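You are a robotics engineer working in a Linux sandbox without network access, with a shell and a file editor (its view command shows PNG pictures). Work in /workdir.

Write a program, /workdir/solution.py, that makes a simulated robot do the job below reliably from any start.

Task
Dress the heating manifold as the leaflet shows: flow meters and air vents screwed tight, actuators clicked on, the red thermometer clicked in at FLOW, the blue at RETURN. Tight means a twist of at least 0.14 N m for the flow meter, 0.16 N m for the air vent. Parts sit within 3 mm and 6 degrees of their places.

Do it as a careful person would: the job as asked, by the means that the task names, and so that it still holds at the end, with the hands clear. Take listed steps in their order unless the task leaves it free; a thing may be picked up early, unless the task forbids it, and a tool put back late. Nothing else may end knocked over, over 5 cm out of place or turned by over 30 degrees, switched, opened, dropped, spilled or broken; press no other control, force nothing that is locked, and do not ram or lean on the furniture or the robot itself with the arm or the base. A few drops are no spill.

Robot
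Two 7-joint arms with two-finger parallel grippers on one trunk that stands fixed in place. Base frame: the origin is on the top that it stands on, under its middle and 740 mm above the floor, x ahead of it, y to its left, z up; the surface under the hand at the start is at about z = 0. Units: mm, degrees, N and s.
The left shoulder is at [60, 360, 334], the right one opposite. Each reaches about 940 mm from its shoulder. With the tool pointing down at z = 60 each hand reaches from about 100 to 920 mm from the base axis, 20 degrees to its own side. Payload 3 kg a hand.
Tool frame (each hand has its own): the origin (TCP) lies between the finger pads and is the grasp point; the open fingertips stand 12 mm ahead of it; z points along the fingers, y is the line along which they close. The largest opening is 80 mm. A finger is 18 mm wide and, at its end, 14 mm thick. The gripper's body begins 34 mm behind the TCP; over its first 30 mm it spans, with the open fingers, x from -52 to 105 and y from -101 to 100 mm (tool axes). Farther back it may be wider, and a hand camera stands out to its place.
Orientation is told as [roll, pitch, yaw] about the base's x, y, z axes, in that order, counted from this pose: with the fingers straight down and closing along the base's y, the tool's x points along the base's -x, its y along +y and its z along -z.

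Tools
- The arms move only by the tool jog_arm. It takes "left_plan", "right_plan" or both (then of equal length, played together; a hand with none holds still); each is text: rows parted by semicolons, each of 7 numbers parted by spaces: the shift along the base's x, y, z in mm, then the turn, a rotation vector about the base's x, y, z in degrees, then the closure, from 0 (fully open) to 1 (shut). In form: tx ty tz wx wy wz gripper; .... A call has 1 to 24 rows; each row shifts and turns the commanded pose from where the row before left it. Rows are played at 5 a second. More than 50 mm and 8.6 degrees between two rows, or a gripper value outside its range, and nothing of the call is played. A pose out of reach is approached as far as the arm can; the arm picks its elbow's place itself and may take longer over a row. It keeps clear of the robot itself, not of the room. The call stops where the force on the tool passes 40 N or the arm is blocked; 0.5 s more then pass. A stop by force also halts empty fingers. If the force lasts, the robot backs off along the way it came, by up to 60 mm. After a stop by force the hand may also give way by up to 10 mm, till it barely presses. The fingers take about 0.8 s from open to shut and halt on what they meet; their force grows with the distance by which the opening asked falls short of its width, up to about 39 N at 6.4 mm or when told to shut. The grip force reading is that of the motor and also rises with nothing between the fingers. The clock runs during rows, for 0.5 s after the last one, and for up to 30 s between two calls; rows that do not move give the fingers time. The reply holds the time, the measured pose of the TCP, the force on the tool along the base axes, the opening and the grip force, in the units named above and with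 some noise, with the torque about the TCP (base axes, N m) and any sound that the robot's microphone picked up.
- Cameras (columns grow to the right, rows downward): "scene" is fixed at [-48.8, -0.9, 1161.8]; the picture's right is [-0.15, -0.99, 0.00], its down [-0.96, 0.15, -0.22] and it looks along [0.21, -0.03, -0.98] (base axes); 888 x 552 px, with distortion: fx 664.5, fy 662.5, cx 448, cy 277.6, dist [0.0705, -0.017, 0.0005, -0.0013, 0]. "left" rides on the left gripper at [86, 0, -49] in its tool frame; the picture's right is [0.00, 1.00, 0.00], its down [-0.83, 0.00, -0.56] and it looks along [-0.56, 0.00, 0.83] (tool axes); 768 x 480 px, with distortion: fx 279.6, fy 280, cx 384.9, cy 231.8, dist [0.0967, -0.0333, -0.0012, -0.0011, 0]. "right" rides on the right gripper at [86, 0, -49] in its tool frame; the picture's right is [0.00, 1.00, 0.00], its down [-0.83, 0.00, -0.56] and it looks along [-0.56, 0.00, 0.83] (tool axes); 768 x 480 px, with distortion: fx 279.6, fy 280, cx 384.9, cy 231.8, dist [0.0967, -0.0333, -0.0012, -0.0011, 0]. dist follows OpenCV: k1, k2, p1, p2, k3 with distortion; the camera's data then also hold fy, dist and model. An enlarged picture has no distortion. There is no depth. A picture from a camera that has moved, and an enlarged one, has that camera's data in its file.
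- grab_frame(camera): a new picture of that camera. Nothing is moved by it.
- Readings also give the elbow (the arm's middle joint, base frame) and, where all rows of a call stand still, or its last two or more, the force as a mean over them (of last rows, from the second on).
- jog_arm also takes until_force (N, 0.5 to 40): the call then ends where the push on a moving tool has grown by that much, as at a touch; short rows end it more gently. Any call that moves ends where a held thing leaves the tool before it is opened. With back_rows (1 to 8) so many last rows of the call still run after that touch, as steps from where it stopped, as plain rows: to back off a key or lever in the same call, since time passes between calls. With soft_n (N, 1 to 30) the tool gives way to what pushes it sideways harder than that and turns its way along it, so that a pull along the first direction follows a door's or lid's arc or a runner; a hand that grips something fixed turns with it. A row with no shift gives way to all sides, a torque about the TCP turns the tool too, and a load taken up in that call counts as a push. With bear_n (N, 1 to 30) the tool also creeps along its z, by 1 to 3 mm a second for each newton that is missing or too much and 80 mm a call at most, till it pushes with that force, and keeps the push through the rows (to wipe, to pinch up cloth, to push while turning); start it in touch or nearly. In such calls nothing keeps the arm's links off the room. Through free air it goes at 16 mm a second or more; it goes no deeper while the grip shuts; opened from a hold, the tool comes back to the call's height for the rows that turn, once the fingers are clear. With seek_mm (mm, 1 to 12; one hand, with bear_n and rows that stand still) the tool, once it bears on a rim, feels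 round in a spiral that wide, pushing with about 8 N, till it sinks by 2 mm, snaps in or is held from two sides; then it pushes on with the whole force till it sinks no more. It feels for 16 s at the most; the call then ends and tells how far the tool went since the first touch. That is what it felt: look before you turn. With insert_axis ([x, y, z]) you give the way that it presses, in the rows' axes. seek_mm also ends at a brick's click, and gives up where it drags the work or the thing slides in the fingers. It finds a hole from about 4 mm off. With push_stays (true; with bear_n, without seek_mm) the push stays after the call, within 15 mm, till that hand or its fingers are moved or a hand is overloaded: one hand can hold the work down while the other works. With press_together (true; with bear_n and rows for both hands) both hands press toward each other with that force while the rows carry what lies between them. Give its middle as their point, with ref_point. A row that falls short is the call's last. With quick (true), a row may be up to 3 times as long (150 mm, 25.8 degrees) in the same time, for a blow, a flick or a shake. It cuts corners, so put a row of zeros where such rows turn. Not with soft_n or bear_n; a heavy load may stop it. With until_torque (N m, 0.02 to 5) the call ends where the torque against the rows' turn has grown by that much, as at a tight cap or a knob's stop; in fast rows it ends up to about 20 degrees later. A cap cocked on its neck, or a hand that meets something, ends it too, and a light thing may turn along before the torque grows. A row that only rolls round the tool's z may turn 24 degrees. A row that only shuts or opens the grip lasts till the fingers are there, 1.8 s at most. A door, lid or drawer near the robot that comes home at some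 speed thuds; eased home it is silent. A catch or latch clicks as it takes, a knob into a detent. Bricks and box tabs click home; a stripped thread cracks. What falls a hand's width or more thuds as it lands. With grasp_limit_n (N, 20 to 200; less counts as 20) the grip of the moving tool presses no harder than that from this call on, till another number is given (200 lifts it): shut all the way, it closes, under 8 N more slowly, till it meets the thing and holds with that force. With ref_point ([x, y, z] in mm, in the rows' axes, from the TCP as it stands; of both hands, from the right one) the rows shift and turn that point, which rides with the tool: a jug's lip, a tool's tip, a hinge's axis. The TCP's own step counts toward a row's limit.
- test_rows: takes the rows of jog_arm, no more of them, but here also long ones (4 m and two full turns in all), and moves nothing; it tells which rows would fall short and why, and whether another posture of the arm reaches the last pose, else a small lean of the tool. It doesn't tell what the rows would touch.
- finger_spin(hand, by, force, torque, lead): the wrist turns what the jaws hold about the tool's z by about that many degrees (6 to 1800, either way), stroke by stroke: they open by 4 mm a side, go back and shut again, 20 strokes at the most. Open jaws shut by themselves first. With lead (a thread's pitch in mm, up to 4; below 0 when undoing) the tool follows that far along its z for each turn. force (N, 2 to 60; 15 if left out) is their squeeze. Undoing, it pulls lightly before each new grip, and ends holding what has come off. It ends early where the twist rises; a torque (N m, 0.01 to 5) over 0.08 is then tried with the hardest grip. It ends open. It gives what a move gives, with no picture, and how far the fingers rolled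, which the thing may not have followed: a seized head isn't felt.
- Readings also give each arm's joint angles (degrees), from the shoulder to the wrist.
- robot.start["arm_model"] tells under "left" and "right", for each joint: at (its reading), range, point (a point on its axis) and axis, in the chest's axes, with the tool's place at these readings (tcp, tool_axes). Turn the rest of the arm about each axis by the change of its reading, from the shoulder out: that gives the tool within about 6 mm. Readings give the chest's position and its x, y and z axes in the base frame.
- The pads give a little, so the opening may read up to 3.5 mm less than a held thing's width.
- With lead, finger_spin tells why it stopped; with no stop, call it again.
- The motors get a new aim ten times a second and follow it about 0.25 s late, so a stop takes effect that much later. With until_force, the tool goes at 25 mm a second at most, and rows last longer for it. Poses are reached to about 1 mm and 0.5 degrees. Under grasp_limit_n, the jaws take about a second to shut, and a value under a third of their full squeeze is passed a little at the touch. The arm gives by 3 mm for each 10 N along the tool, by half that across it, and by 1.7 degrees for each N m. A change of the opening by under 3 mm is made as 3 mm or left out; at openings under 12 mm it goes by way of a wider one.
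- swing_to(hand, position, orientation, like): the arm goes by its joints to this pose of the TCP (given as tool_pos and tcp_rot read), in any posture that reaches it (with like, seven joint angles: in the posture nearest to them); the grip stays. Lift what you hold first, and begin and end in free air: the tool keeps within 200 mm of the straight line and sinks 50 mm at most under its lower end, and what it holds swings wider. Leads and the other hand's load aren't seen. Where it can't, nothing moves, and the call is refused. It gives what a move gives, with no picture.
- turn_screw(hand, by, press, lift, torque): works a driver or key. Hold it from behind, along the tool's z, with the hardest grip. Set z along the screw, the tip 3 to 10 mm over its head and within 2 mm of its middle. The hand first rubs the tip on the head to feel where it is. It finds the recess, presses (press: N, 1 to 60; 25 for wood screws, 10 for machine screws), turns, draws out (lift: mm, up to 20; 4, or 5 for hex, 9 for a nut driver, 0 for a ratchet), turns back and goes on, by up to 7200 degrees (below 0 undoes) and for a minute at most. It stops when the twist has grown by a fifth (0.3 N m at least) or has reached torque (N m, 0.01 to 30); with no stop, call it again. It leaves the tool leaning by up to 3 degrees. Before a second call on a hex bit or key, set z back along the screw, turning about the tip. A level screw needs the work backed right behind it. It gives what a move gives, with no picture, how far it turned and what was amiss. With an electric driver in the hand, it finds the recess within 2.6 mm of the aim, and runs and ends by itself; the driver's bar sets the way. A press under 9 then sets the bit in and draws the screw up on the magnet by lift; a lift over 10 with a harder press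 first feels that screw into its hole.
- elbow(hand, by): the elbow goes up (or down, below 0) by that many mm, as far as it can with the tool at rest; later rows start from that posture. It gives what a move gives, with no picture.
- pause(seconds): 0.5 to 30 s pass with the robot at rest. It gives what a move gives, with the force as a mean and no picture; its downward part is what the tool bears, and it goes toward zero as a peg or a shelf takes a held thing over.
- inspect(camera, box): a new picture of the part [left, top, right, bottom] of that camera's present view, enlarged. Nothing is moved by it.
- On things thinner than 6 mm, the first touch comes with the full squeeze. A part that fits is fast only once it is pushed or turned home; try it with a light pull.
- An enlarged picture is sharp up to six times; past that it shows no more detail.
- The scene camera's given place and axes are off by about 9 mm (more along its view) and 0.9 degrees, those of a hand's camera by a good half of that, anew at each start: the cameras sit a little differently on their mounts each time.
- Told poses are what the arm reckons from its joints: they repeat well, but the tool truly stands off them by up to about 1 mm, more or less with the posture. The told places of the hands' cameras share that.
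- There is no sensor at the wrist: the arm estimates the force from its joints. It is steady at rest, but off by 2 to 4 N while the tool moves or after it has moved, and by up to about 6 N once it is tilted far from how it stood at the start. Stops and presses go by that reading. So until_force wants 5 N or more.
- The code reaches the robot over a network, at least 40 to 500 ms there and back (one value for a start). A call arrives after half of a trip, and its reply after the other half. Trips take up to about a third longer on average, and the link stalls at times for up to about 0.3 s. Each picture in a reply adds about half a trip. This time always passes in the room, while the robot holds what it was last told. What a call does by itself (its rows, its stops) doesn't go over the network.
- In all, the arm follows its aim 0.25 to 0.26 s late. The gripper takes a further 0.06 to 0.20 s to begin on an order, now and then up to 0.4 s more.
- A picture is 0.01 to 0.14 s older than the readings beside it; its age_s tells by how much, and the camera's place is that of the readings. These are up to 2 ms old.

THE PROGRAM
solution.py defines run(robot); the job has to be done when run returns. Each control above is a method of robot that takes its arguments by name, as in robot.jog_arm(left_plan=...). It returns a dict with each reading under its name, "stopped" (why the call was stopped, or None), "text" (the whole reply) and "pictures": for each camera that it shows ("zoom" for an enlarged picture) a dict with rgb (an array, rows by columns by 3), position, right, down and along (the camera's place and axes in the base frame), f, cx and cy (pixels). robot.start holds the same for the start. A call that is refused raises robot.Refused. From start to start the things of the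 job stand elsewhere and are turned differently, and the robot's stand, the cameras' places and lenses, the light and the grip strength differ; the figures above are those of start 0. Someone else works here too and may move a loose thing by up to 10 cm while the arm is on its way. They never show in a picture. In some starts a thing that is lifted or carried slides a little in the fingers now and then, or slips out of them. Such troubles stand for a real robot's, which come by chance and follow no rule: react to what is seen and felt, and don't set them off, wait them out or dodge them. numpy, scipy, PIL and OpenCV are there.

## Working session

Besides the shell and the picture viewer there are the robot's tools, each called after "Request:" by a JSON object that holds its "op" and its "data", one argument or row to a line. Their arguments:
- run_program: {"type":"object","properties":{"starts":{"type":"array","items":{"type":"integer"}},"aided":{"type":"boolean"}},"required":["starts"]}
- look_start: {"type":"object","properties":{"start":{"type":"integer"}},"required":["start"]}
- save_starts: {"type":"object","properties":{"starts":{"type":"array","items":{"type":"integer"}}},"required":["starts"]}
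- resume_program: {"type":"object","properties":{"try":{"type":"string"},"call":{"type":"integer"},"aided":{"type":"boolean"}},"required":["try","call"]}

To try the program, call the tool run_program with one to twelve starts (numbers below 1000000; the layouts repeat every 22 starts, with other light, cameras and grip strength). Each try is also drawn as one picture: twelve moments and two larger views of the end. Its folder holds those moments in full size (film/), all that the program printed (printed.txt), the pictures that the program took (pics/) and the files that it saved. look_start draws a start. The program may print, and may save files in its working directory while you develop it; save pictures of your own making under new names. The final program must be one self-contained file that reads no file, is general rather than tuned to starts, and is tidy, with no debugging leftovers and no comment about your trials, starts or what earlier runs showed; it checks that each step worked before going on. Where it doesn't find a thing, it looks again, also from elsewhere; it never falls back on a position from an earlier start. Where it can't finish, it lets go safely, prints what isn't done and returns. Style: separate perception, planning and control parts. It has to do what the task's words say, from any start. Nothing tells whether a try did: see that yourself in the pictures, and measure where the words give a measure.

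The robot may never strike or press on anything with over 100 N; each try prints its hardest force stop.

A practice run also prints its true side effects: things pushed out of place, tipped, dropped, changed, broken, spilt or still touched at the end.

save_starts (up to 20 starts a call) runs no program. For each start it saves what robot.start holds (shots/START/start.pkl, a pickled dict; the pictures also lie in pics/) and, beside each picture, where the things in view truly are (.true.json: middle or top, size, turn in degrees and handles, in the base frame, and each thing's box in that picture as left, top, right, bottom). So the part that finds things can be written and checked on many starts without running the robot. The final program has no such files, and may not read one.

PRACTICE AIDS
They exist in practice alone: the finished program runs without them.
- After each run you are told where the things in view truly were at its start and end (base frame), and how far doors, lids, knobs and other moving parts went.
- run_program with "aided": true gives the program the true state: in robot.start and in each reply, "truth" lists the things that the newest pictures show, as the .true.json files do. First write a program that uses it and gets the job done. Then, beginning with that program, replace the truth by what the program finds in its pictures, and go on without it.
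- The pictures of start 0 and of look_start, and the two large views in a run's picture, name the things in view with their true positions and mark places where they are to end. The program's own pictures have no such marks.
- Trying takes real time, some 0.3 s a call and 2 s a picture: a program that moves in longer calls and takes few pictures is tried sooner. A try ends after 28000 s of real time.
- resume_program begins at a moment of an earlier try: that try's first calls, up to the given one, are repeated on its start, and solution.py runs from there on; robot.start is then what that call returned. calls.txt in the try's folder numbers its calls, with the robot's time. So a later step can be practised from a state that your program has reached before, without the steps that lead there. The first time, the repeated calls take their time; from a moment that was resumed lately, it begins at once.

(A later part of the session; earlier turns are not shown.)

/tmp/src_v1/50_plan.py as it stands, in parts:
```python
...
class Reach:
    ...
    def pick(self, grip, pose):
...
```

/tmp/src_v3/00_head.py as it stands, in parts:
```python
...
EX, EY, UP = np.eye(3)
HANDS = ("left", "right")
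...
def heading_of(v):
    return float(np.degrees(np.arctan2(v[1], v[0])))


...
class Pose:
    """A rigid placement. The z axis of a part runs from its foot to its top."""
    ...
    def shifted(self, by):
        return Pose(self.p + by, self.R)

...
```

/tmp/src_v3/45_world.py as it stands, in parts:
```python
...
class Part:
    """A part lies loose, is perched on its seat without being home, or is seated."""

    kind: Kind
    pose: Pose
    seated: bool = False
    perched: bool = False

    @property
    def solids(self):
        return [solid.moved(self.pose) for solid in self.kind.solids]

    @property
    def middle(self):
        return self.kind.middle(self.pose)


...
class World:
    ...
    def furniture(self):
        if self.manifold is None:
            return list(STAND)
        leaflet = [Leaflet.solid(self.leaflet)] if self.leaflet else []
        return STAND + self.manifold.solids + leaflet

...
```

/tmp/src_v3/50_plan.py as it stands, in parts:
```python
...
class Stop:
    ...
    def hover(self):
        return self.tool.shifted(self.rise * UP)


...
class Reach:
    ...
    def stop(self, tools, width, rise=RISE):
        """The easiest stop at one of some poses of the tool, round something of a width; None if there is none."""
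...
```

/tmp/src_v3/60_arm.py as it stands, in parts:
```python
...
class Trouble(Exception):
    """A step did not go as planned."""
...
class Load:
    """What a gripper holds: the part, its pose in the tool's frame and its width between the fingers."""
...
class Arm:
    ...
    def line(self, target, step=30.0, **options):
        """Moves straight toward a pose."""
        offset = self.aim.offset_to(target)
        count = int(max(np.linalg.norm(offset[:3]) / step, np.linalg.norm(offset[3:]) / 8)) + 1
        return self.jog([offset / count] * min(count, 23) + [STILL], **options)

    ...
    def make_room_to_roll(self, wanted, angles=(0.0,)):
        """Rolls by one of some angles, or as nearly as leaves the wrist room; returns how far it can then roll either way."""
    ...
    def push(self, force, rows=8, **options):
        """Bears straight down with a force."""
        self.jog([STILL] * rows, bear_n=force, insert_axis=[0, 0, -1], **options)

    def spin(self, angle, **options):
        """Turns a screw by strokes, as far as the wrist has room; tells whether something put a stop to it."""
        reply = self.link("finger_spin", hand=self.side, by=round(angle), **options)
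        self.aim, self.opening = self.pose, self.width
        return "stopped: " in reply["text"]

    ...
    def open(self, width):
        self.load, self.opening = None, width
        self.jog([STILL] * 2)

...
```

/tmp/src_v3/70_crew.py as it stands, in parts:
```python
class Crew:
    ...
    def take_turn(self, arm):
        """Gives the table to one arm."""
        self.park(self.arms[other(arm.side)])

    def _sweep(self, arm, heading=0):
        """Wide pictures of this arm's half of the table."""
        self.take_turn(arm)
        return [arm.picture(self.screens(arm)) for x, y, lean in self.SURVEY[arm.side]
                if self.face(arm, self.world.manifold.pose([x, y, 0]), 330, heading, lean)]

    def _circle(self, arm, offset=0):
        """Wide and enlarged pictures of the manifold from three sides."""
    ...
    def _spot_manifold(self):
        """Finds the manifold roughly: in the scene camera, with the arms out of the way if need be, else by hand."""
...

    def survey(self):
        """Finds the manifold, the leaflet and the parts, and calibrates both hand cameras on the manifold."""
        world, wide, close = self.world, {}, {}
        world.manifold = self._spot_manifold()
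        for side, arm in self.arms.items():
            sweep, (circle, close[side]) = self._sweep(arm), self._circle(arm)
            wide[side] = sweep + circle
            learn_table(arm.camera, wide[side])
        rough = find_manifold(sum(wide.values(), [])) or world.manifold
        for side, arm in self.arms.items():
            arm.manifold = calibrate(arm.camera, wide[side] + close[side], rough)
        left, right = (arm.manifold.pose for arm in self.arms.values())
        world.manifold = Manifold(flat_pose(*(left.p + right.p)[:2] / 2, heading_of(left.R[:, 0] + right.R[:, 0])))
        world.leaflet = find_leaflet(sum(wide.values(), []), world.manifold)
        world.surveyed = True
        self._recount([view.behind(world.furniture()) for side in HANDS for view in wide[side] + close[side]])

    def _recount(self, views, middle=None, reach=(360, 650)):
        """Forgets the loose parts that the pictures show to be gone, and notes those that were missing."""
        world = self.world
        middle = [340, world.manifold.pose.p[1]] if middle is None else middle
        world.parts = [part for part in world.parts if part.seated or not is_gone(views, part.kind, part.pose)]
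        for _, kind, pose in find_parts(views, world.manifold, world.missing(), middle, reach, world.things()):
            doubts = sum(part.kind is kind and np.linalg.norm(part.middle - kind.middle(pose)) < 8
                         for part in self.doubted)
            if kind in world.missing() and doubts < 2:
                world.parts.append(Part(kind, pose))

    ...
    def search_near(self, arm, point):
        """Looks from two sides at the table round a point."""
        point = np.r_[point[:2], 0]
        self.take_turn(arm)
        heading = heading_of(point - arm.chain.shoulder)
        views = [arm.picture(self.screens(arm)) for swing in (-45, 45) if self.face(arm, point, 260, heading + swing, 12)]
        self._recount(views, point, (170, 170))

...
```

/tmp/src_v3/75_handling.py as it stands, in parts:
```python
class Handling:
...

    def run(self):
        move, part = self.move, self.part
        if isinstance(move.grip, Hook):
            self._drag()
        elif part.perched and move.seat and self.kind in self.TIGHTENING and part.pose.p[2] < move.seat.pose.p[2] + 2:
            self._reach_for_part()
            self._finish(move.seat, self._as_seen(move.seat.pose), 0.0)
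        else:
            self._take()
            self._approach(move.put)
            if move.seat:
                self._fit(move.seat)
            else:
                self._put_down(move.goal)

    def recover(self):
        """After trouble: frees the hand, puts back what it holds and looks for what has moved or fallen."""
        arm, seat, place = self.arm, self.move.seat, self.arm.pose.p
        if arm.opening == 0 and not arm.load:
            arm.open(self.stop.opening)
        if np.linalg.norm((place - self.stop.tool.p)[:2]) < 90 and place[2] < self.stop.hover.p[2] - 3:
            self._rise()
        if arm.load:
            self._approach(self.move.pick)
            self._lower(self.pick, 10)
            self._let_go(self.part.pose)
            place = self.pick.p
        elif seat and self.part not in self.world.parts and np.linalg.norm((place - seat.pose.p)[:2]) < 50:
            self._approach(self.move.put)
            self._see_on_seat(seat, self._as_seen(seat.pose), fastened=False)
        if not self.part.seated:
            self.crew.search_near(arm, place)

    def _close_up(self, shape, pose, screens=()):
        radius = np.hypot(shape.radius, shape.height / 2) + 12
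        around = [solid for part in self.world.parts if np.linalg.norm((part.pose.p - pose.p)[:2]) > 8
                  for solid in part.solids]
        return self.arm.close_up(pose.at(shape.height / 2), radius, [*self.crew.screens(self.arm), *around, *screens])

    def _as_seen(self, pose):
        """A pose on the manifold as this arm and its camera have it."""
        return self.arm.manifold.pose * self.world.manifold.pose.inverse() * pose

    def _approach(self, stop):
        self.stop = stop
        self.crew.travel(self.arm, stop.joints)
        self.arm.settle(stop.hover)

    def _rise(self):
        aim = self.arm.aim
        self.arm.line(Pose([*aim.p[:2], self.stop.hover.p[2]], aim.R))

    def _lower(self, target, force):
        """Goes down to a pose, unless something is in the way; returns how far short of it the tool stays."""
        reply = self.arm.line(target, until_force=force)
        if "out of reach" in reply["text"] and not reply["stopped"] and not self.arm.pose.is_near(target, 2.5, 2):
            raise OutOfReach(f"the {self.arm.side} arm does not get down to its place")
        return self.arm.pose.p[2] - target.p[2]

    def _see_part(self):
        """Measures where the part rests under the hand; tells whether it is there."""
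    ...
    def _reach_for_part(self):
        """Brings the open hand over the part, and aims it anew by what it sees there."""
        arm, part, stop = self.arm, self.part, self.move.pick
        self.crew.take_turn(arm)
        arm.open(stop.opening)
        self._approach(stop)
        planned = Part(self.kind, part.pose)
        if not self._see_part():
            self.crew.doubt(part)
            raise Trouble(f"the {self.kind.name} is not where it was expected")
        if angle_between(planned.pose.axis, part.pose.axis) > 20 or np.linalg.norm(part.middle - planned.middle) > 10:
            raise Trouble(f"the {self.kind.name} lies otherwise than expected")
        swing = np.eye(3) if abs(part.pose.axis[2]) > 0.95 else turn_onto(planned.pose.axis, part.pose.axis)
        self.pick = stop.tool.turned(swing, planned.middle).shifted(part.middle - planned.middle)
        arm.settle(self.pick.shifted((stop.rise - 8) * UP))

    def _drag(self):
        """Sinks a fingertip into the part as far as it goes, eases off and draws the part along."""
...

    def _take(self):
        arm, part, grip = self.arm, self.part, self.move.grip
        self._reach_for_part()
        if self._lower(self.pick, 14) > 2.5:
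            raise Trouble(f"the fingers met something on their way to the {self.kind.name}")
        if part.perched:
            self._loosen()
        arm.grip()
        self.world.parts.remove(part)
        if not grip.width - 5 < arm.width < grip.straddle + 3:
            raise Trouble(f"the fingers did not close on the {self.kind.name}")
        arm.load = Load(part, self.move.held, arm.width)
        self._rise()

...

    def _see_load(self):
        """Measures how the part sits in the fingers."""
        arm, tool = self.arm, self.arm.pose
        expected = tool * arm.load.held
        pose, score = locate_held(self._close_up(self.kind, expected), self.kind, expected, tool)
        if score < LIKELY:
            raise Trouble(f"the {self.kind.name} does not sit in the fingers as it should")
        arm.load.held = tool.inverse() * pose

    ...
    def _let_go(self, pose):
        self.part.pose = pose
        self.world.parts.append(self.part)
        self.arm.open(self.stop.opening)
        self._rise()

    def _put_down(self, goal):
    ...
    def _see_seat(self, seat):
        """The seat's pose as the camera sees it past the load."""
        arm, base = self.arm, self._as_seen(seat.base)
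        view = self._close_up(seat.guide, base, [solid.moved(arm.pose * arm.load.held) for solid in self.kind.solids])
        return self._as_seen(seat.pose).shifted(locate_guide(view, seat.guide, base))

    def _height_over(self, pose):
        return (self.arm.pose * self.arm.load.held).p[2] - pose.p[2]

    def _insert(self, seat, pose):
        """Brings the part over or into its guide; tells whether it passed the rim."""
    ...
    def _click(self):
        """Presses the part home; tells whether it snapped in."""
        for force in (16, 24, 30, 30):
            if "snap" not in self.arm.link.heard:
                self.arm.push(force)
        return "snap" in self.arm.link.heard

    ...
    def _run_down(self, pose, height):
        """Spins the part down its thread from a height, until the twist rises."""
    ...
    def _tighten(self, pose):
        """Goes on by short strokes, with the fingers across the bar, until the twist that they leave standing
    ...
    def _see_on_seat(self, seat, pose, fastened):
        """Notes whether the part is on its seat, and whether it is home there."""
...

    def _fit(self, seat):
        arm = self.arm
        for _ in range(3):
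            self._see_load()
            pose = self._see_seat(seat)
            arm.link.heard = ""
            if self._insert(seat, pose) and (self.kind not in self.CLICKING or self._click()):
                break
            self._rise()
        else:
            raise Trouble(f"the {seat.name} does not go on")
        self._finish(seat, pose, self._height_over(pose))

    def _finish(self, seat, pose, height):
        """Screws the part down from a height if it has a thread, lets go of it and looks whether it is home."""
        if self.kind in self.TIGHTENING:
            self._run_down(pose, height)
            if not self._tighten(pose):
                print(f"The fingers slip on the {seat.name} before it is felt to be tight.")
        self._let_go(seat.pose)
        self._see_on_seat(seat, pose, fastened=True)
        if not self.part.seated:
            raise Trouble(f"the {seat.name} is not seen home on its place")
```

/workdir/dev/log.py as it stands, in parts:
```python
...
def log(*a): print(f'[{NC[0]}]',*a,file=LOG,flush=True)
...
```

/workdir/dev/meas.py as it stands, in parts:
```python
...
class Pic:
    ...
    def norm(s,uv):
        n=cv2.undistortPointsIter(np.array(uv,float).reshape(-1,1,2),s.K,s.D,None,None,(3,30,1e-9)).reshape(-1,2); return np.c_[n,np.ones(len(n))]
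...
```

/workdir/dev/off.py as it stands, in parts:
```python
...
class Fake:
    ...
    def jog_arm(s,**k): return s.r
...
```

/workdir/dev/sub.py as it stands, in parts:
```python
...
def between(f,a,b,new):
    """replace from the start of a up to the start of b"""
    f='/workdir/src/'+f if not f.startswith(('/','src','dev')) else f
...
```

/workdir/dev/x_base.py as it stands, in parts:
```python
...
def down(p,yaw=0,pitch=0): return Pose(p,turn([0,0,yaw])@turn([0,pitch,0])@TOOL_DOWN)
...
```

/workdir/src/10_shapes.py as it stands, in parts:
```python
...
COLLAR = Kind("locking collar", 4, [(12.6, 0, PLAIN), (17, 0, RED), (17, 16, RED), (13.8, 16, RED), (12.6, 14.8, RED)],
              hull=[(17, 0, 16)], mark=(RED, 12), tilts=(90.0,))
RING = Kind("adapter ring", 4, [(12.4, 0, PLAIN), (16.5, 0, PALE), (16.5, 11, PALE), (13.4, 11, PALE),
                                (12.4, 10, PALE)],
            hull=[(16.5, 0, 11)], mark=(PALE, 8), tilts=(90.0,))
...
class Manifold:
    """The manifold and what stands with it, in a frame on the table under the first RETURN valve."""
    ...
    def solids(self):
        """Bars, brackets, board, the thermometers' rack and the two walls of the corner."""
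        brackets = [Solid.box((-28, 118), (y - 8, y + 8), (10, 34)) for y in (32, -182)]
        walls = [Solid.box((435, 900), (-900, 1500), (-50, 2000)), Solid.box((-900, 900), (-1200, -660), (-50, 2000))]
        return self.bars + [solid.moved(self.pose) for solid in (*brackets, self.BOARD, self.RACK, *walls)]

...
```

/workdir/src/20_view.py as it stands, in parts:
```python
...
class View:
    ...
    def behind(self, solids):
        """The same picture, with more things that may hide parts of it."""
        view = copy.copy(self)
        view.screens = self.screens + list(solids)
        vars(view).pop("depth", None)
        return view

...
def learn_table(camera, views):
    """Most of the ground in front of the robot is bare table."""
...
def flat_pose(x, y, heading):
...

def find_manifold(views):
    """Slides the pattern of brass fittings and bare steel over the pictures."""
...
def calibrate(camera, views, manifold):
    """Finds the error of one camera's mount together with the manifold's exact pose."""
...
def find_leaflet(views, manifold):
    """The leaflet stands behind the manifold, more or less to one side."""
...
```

View /workdir/v/m.png

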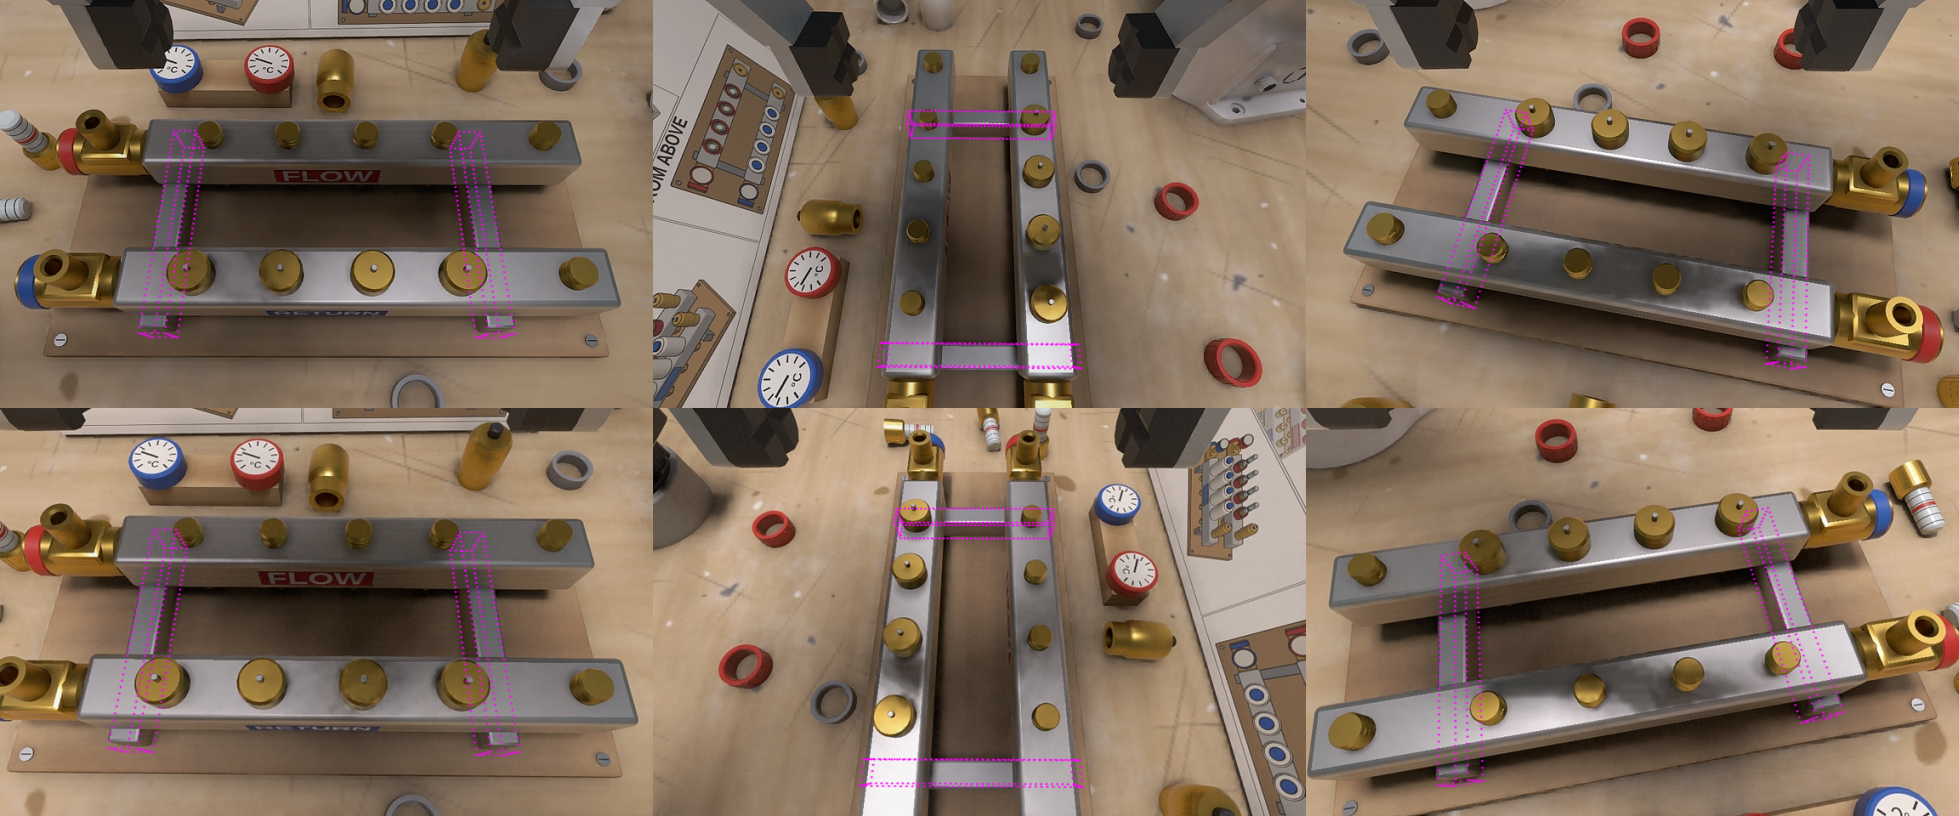

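```bash
cd /workdir && grep -A2 -E "bear_n': (16|24|30)" runs/039_start46/log.txt | cut -c1-200 | head -40; grep -A2 -E "bear_n': (8)" runs/039_start46/log.txt | cut -c1-200 | head -12; dev/L 039_start50 311 316; dev/L 039_start44 760 766
```

```text
[605] * jog_arm l {'bear_n': 16} t=1434 [374.1   2.8  99.6] F [-6.3  4.1 15.9] w 38.6 q7 -96.0 T -0.05 heard: snap
[606]   jog_arm l  t=1436 [374.1   2.9  99.6] F [-2.  -0.1  0.4] w 53.8 q7 -95.9 T -0.05 
[607]   jog_arm l  t=1437 [374.7   3.9 160.5] F [-3.8 -0.1  0. ] w 53.8 q7 -95.6 T -0.09 
--
[628] * jog_arm r {'bear_n': 16} t=1471 [284.6   4.  100. ] F [-2.3 -4.2 13.9] w 38.6 q7 39.1 T 0.28 heard: snap
[629]   jog_arm r  t=1473 [284.6   4.   99.9] F [-2.  -0.1  0.4] w 54.6 q7 38.8 T 0.32 
[630]   jog_arm r  t=1475 [283.4   3.7 160.6] F [-1.2  0.5 -1.4] w 54.6 q7 34.6 T 0.04 
--
[857] * jog_arm r {'bear_n': 16} t=1834 [285.1 -64.8 104.4] F [-1.8 -4.8 15.4] w 40.6 q7 4.7 T 0.07 heard: snap
[858]   jog_arm r  t=1836 [285.1 -64.9 104.4] F [-1.6  0.7 -2.3] w 55.4 q7 4.7 T 0.06 
[859]   jog_arm r  t=1837 [284.3 -65.  156.8] F [-1.2  0.9 -2.9] w 55.4 q7 4.4 T -0.2 
--
[908] * jog_arm r {'bear_n': 16} t=1911 [ 284.6 -114.3  104.5] F [-4.5 -1.  17.4] w 39.8 q7 -43.8 T -0.03 heard: snap
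[909]   jog_arm r  t=1913 [ 284.6 -114.3  104.5] F [-0.1 -0.4 -1.9] w 55.0 q7 -43.7 T 0.0 
[910]   jog_arm r  t=1914 [ 284.1 -115.1  158.2] F [ 0.1  1.6 -1.8] w 55.0 q7 -44.5 T -0.05 
--
[960] * jog_arm l {'bear_n': 16} t=1995 [ 285.  -164.5  105.3] F [-5.9  3.9 17.2] w 40.2 q7 -28.5 T -0.2 
[961] * jog_arm l {'bear_n': 24} t=1997 [ 284.9 -164.8  105.1] F [-5.2  6.  22.9] w 40.2 q7 -28.3 T -0.19 
[962] * jog_arm l {'bear_n': 30} t=2000 [ 284.8 -164.   104.2] F [-10.4  15.6  31.6] w 40.2 q7 -28.7 T -0.26 heard: snap
[963]   jog_arm l  t=2001 [ 284.8 -163.9  104.2] F [-3.1 -0.1  2.4] w 55.4 q7 -28.6 T -0.22 
[964]   jog_arm l  t=2003 [ 284.6 -164.1  151.7] F [-0.7 -0.3  0.9] w 55.4 q7 -28.3 T -0.18 
--
[1011] * jog_arm l {'bear_n': 16} t=2087 [ 285.4 -214.7  105.4] F [-3.7  2.4 14.4] w 40.2 q7 -25.8 T -0.01 
[1012] * jog_arm l {'bear_n': 24} t=2089 [ 284.9 -214.3  104.2] F [-5.2  7.5 25. ] w 40.2 q7 -25.9 T -0.05 heard: snap
[1013]   jog_arm l  t=2091 [ 284.8 -214.2  104.1] F [-0.8 -1.7  0.6] w 55.4 q7 -25.8 T -0.04 
[1014]   jog_arm l  t=2092 [ 285.1 -213.1  151.5] F [ 0.  -1.3  1.2] w 55.4 q7 -25.8 T -0.11 
[114] * jog_arm r {'bear_n': 8} t=185 [375.1 -65.2 115.1] F [-2.8 -1.5  5.3] w 15.2 q7 17.7 T 0.24 
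[115]   jog_arm r  t=187 [375.1 -65.2 115.1] F [-0.9  0.3 -0.2] w 26.1 q7 17.8 T 0.22 
[116]   jog_arm r  t=188 [375.1 -63.9 113.2] F [-0.5  0.1 -0.2] w 26.1 q7 17.8 T 0.15 
--
[188] * jog_arm l {'bear_n': 8} t=386 [ 375.2 -114.4  115.3] F [-2.   0.1  6. ] w 15.2 q7 -62.6 T 0.02 
[189]   jog_arm l  t=388 [ 375.2 -114.3  115.2] F [-0.8 -1.5  1.5] w 26.5 q7 -62.5 T 0.04 
[190]   jog_arm l  t=389 [ 374.1 -114.7  112.9] F [ 0.2 -1.8  1.6] w 26.5 q7 -62.0 T -0.03 
--
[260] * jog_arm l {'bear_n': 8} t=575 [ 375.  -164.7  114.7] F [-2.   0.7  6. ] w 15.2 q7 -59.7 T 0.04 
[261]   jog_arm l  t=577 [ 375.  -164.7  114.7] F [-0.6 -1.6  1.6] w 26.5 q7 -59.7 T 0.02 
[262]   jog_arm l  t=578 [ 373.9 -165.6  112.3] F [-0.7 -1.3  1.7] w 26.5 q7 -59.0 T 0.0 
--
[311] * jog_arm r {'until_force': 16} t=529 [371.7 -66.7 122.7] F [-0.4  0.4  1.6] w 15.4 q7 23.7 T -0.03 
[312]   jog_arm r  t=530 [371.7 -66.7 122.8] F [-0.2  0.2  1.6] w 15.4 q7 23.7 T -0.02 
[313] * jog_arm r {'bear_n': 8} t=534 [372.8 -66.3 115.3] F [2.1 0.9 6.4] w 15.4 q7 23.8 T -0.12 
[314] * jog_arm r {'bear_n': 10, 'seek_mm': 4} t=539 [372.9 -66.2 115.3] F [-0.6 -0.9  2.8] w 15.4 q7 24.1 T -0.18 the right tool went since the first touch: [0.1, 0.0, 0.0] | stopped in row
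[315] * jog_arm r  t=540 [371.1 -66.9 125.8] F [-0.2  0.   1.6] w 15.2 q7 22.4 T 0.01 stopped in row 2 (right hand): the force on the tool passed its limit at 40 N (the readings are from aft
[316]   locate_held d=[7.8 0.8 4.7] ang=[ 0.9 -1.6 -0.1] s=0.76
[760] * jog_arm l {'until_force': 16} t=1921 [ 370.2 -227.8  123.9] F [ 1.3 -1.2  0.7] w 31.3 q7 -151.1 T 0.04 
[761]   jog_arm l  t=1922 [ 370.2 -227.7  123.9] F [ 1.4 -1.1  0.4] w 31.3 q7 -151.1 T 0.04 
[762] * jog_arm l {'bear_n': 8} t=1926 [ 370.5 -228.3  123.8] F [ 1.2 -0.9  5.9] w 31.3 q7 -151.0 T 0.03 
[763] * jog_arm l {'bear_n': 10, 'seek_mm': 4} t=1929 [ 372.1 -228.1  117.8] F [ 0.2 -1.3  1.8] w 31.3 q7 -151.2 T -0.09 the left tool went since the first touch: [1.8, 0.1, -5.8] | stopped 
[764]   jog_arm l  t=1930 [ 372.6 -228.3  162.4] F [ 0.5 -0.7 -0.1] w 30.9 q7 -151.2 T -0.23 
[765]   locate_held d=[4.2 0.1 7.9] ang=[-0.2  2.4 -0.1] s=0.66
[766]   locate_guide d=[-0.1  0.6  0. ]
```

```bash
cd /workdir && cat runs/03[5-9]*/log.txt | grep -E "bear_n.*snap" | sed -E "s/.*jog_arm (.) \{'bear_n': ([0-9]+).* w ([0-9]+)\..*/\1 \2 \3/" | awk '{k=($3<=38||$3==39&&0)?"dial":"act"; c[k" "$1" "$2]++} END{for(i in c) print i,c[i]}' | sort; grep -h -B2 -E "bear_n': 30" runs/03[5-9]*/log.txt | cut -c1-150
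```

```text
act l 16 1
act l 24 11
act l 30 2
act r 16 7
act r 24 9
act r 27 1
dial l 16 7
dial l 27 2
dial r 16 6
dial r 24 3
[1020] * jog_arm l {'bear_n': 16} t=2172 [ 235.6 -166.5  105.7] F [-2.3  1.5 16.9] w 40.2 q7 -22.6 T 0.22 
[1021] * jog_arm l {'bear_n': 24} t=2174 [ 235.6 -166.7  105.5] F [-3.1  3.9 23.5] w 40.2 q7 -22.6 T 0.23 
[1022] * jog_arm l {'bear_n': 30} t=2176 [ 235.4 -166.   104.6] F [-5.4 12.2 30.8] w 40.2 q7 -22.8 T 0.25 heard: snap
--
[960] * jog_arm l {'bear_n': 16} t=1995 [ 285.  -164.5  105.3] F [-5.9  3.9 17.2] w 40.2 q7 -28.5 T -0.2 
[961] * jog_arm l {'bear_n': 24} t=1997 [ 284.9 -164.8  105.1] F [-5.2  6.  22.9] w 40.2 q7 -28.3 T -0.19 
[962] * jog_arm l {'bear_n': 30} t=2000 [ 284.8 -164.   104.2] F [-10.4  15.6  31.6] w 40.2 q7 -28.7 T -0.26 heard: snap
--
[2186] * jog_arm r {'bear_n': 16} t=4530 [374.2   4.4 109.3] F [-4.3 -3.5 14.6] w 38.7 q7 1.3 T -0.24 
[2187] * jog_arm r {'bear_n': 24} t=4533 [374.6   4.5 108.9] F [-5.9 -5.9 23.2] w 38.7 q7 1.3 T -0.24 
[2188] * jog_arm r {'bear_n': 30} t=4535 [375.7   4.7 107.3] F [-5.2 -9.2 29.9] w 38.7 q7 1.4 T -0.2 
[2189] * jog_arm r {'bear_n': 30} t=4537 [375.7   4.7 107.2] F [-5.  -9.1 29.7] w 38.7 q7 1.4 T -0.21 
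```

```bash
cd /workdir && sed -i 's/Solid.box((-28, 118), (y - 8, y + 8)/Solid.box((-24, 114), (y - 8, y + 8)/' src/10_shapes.py; sed -n 955,968p runs/039_start46/calls.txt; dev/L 039_start46 955 963; cat > solution.py <<'E'
import numpy as np
def run(robot):
    S=";".join(["0 0 0 0 0 0 1"]*8)
    for f in (16,20,24,30):
        r=robot.jog_arm(left_plan=S,bear_n=f,insert_axis=[0,0,-1],soft_n=4)
        print(f,r['left_tool_pos'],r['left_tcp_rot'],r['left_wrist_force'],r['left_torque'],[l for l in r['text'].splitlines() if l.startswith(('heard','stopped'))])
        if 'snap' in r['text']: break
E
```

```text
955 1984.8 s inspect
956 1985.4 s inspect
957 1988.2 s jog_arm
958 1989.3 s jog_arm
959 1992.7 s jog_arm
960 1995.0 s jog_arm
961 1997.2 s jog_arm
962 1999.5 s jog_arm
963 2001.3 s jog_arm
964 2002.6 s jog_arm
965 2002.8 s inspect
966 2013.3 s swing_to
967 2014.3 s swing_to
968 2015.6 s jog_arm
[955]   locate_held d=[-1.8 -0.3  1.1] ang=[ 0.2 -0.3 -0. ] s=0.68
[956]   locate_guide d=[ 0.  -0.6 -0. ]
[957] * jog_arm l {'until_force': 16} t=1988 [ 284.4 -164.   122.7] F [-2.8 -0.7  1.7] w 40.2 q7 -28.4 T -0.09 
[958]   jog_arm l  t=1989 [ 284.4 -164.1  122.8] F [-2.8 -0.7  1.7] w 40.2 q7 -28.4 T -0.09 
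[959] * jog_arm l {'bear_n': 8} t=1993 [ 284.9 -164.3  105.4] F [-3.7  1.   6.4] w 40.2 q7 -28.4 T -0.2 
[960] * jog_arm l {'bear_n': 16} t=1995 [ 285.  -164.5  105.3] F [-5.9  3.9 17.2] w 40.2 q7 -28.5 T -0.2 
[961] * jog_arm l {'bear_n': 24} t=1997 [ 284.9 -164.8  105.1] F [-5.2  6.  22.9] w 40.2 q7 -28.3 T -0.19 
[962] * jog_arm l {'bear_n': 30} t=2000 [ 284.8 -164.   104.2] F [-10.4  15.6  31.6] w 40.2 q7 -28.7 T -0.26 heard: snap
[963]   jog_arm l  t=2001 [ 284.8 -163.9  104.2] F [-3.1 -0.1  2.4] w 55.4 q7 -28.6 T -0.22 
```

Request:
{"op": "resume_program", "data": {
  "try": "039_start46",
  "call": 959
}}

```text
start 46: the program ran to its end; ended at 2000 s after 3 calls; force stops 0; side effects: ufh actuator is still touched; picture: runs/040_start46/film.png
truly, at the start (base frame, mm): locking collar middle [285.0, 201.0, 8.0], turned 41.0 degrees; locking collar middle [176.0, -33.0, 8.0], turned 33.0 degrees; adapter ring middle [324.0, -466.0, 6.0], turned -85.0 degrees; locking collar middle [171.0, -163.0, 8.0], turned 88.0 degrees; adapter ring middle [158.0, -252.0, 6.0], turned 19.0 degrees; locking collar middle [117.0, 198.0, 8.0], turned 152.0 degrees; adapter ring middle [436.0, -235.0, 6.0], turned -11.0 degrees; flow meter middle [290.0, 112.0, 11.0], turned 57.0 degrees; valve actuator middle [252.0, -410.0, 21.0], turned 106.0 degrees; flow meter middle [515.0, 206.0, 11.0], turned 55.0 degrees; flow meter middle [388.0, 115.0, 11.0], turned 127.0 degrees; valve actuator middle [546.0, -407.0, 21.0], turned -149.0 degrees; flow meter middle [400.0, 239.0, 11.0], turned 170.0 degrees; valve actuator middle [453.0, -417.0, 21.0], turned -80.0 degrees; air vent middle [483.0, -160.0, 16.0], turned -26.0 degrees; red thermometer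 middle [465.0, -93.0, 22.0], turned -90.0 degrees
truly, at the end (base frame, mm): locking collar middle [374.0, -65.0, 74.0], turned 61.0 degrees; adapter ring middle [285.0, -215.0, 72.0], turned 34.0 degrees; adapter ring middle [285.0, -115.0, 72.0], turned 29.0 degrees; flow meter middle [375.0, -65.0, 94.0], turned -37.0 degrees; flow meter middle [375.0, -115.0, 94.0], turned -42.0 degrees; flow meter middle [375.0, -215.0, 94.0], turned -62.0 degrees; valve actuator middle [546.0, -407.0, 21.0], turned -149.0 degrees; flow meter middle [375.0, -165.0, 94.0], turned 58.0 degrees; air vent middle [285.0, -280.0, 93.0], turned -151.0 degrees; red thermometer middle [375.0, 4.0, 84.0], turned -84.0 degrees; air vent middle [375.0, -280.0, 93.0], turned 105.0 degrees; blue thermometer middle [285.0, 4.0, 84.0], turned 144.0 degrees; leaflet middle [614.0, -140.0, 133.0], turned -90.0 degrees
16 [284.6, -164.5, 105.3] [0.5, 0.0, -95.9] [-3.8, 3.7, 16.7] [0.15, -0.18, -0.19] []
20 [284.6, -164.4, 105.2] [0.5, -0.1, -96.0] [-4.0, 2.6, 20.2] [0.14, -0.12, -0.18] []
24 [284.7, -164.0, 104.1] [0.4, -0.2, -96.0] [-4.8, 4.4, 24.7] [0.14, -0.03, -0.18] ['heard: snap']
```

```bash
cd /workdir && python3 - <<'E'
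import sys; sys.path.insert(0,'dev'); from sub import *
f='src/75_handling.py'
between(f,'    def run(self):','    def _close_up','''    def run(self):
        move, part = self.move, self.part
        if isinstance(move.grip, Hook):
            return self._drag()
        self._grasp()
        if part.perched and self._holds_fast():
            if move.seat and not part.jammed:
                return self._finish(move.seat, self._as_seen(move.seat.pose))
            self._unscrew()
        self._rise()
        self._approach(move.put)
        return self._fit(move.seat) if move.seat else self._put_down(move.goal)

    def recover(self):
        """After trouble: frees the hand, puts back what it holds and looks for what has moved or fallen."""
        arm, seat, place = self.arm, self.move.seat, self.arm.pose.p
        if arm.opening == 0 and not arm.load:
            arm.open(self.stop.opening)
        if np.linalg.norm((place - self.stop.tool.p)[:2]) < 90 and place[2] < self.stop.hover.p[2] - 3:
            self._rise()
        if arm.load:
            self._approach(self.move.pick)
            self._lower(self.pick, 10)
            self._let_go(self.part.pose)
            place = self.pick.p
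        elif seat and self.part not in self.world.parts and np.linalg.norm((place - seat.pose.p)[:2]) < 50:
            self._approach(self.move.put)
            self._see_on_seat(seat, self._as_seen(seat.pose), fastened=False)
        if not self.part.seated:
            self.crew.search_near(arm, place)

''')
between(f,'    def _rise(self):','    def _lower','''    def _rise(self):
        """Goes straight up. A load that does not follow a moderate pull is let go."""
        arm = self.arm
        above = Pose([*arm.aim.p[:2], self.stop.hover.p[2]], arm.aim.R)
        if not arm.load:
            arm.line(above)
        elif arm.line(above, until_force=22)["stopped"]:
            arm.open(self.stop.opening)
            arm.line(above)
            raise Trouble(f"the {self.kind.name} does not come up")

''')
between(f,'    def _take(self):','    def _see_load','''    def _grasp(self):
        arm, part, grip = self.arm, self.part, self.move.grip
        self._reach_for_part()
        if self._lower(self.pick, 14) > 2.5:
            raise Trouble(f"the fingers met something on their way to the {self.kind.name}")
        arm.grip()
        self.world.parts.remove(part)
        if not grip.width - 5 < arm.width < grip.straddle + 3:
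            raise Trouble(f"the fingers did not close on the {self.kind.name}")
        arm.load = Load(part, self.move.held, arm.width)

    def _holds_fast(self):
        """Tries with a light pull whether the load has caught on its thread or in its catch."""
        return self.kind not in (COLLAR, RING) and self._lower(self.arm.aim.shifted(10 * UP), 10) < -4

    def _unscrew(self):
        arm, load = self.arm, self.arm.load
        if self.kind in self.TIGHTENING:
            arm.open(self.stop.opening)
            arm.make_room_to_roll(90)
            for _ in range(3):
                if arm.spin(-1800, force=40, lead=-self.PITCH):
                    break
            arm.grip()
            arm.load, self.part.jammed = load, False

''')
sub(f,'''                self.arm.push(force)
''','''                self.arm.push(force, soft_n=4)
''')
between(f,'    def _fit(self, seat):',None,'''    def _fit(self, seat):
        for _ in range(3):
            self._see_load()
            pose = self._see_seat(seat)
            self.arm.link.heard = ""
            if self._insert(seat, pose) and (self.kind not in self.CLICKING or self._click()) or self._holds_fast():
                return self._finish(seat, pose)
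            self._rise()
        raise Trouble(f"the {seat.name} does not go on")

    def _finish(self, seat, pose):
        """Screws or presses home a part that has caught, lets go of it and looks whether it is in its place."""
        part = self.part
        if self.kind in self.TIGHTENING:
            self._run_down(pose, np.clip(self._height_over(pose), 0, seat.mouth - 4))
            if not self._tighten(pose):
                print(f"The fingers slip on the {seat.name} before it is felt to be tight.")
        elif self.kind in self.CLICKING:
            self._click()
        self._let_go(seat.pose)
        self._see_on_seat(seat, pose, fastened=True)
        if not part.seated:
            part.jammed = self.kind in self.TIGHTENING
            raise Trouble(f"the {seat.name} is not seen home on its place")
''')
sub(f,'''        arm, part, stop = self.arm, self.part, self.move.pick
        self.crew.take_turn(arm)
''','''        arm, part, stop = self.arm, self.part, self.move.pick
        arm.link.heard = ""
        self.crew.take_turn(arm)
''')
sub('src/45_world.py','''    """A part lies loose, is perched on its seat without being home, or is seated."""''','''    """A part lies loose, is perched on its seat without being home, or is seated. A jammed one would not screw down."""''')
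sub('src/45_world.py','''    perched: bool = False
''','''    perched: bool = False
    jammed: bool = False
''')
f='src/70_crew.py'
between(f,'    def survey(self):','    def _recount','''    def _calibrate(self, arm, wide, close, rough):
        """Calibrates a hand camera; while the result does not match the pictures, more are added from other sides."""
        arm.manifold = calibrate(arm.camera, wide + close, rough)
        for offset in (35, -35):
            if outline_match(close, arm.manifold) < 0.7:
                self.take_turn(arm)
                for views, more in zip((wide, close), self._circle(arm, offset)):
                    views += more
                arm.manifold = calibrate(arm.camera, wide + close, arm.manifold)

    def survey(self):
        """Finds the manifold, the leaflet and the parts, and calibrates both hand cameras on the manifold."""
        world, wide, close = self.world, {}, {}
        world.manifold = self._spot_manifold()
        for side, arm in self.arms.items():
            sweep, (circle, close[side]) = self._sweep(arm), self._circle(arm)
            wide[side] = sweep + circle
            learn_table(arm.camera, wide[side])
        rough = find_manifold(sum(wide.values(), [])) or world.manifold
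        for side, arm in self.arms.items():
            self._calibrate(arm, wide[side], close[side], rough)
        left, right = (arm.manifold.pose for arm in self.arms.values())
        world.manifold = Manifold(flat_pose(*(left.p + right.p)[:2] / 2, heading_of(left.R[:, 0] + right.R[:, 0])))
        world.leaflet = find_leaflet(sum(wide.values(), []), world.manifold)
        world.surveyed = True
        self._recount([view.behind(world.furniture()) for side in HANDS for view in wide[side] + close[side]])

''')
E
cat >> dev/log.py <<'E'
_om=outline_match
def outline_match(*a):
    r=_om(*a); log('CALIB',round(r,2),a[0][0].camera.error.p); return r
E
cat dev/mk.sh; ls dev; dev/mk.sh dev/log.py dev/t_job.py; python3 -c "import ast;ast.parse(open('solution.py').read())"; cp -r src /tmp/src_v4
```

```text
#!/bin/bash
# mk.sh tail.py : library parts plus a tail -> solution.py
cd /workdir; cat src/[0-8]*.py "$@" > solution.py; python3 -m py_compile solution.py
L
base.py
cal.py
cal2.py
collect.py
d_left0.npy
d_left0b.npy
eval_find.py
eval_held.py
eval_plan.py
fit0.py
fit_manifold.py
held_cases.py
jm.py
lathe_tmp.py
lg.sh
log.py
meas.py
mk.sh
mont.py
off.py
overlay_fix.py
resume.json
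see.py
shape_fit.py
st.py
sub.py
t_j.py
t_job.py
t_mech.py
t_pos.py
t_survey.py
t_x.py
tight.py
why.py
why2.py
worlds
x_base.py
```

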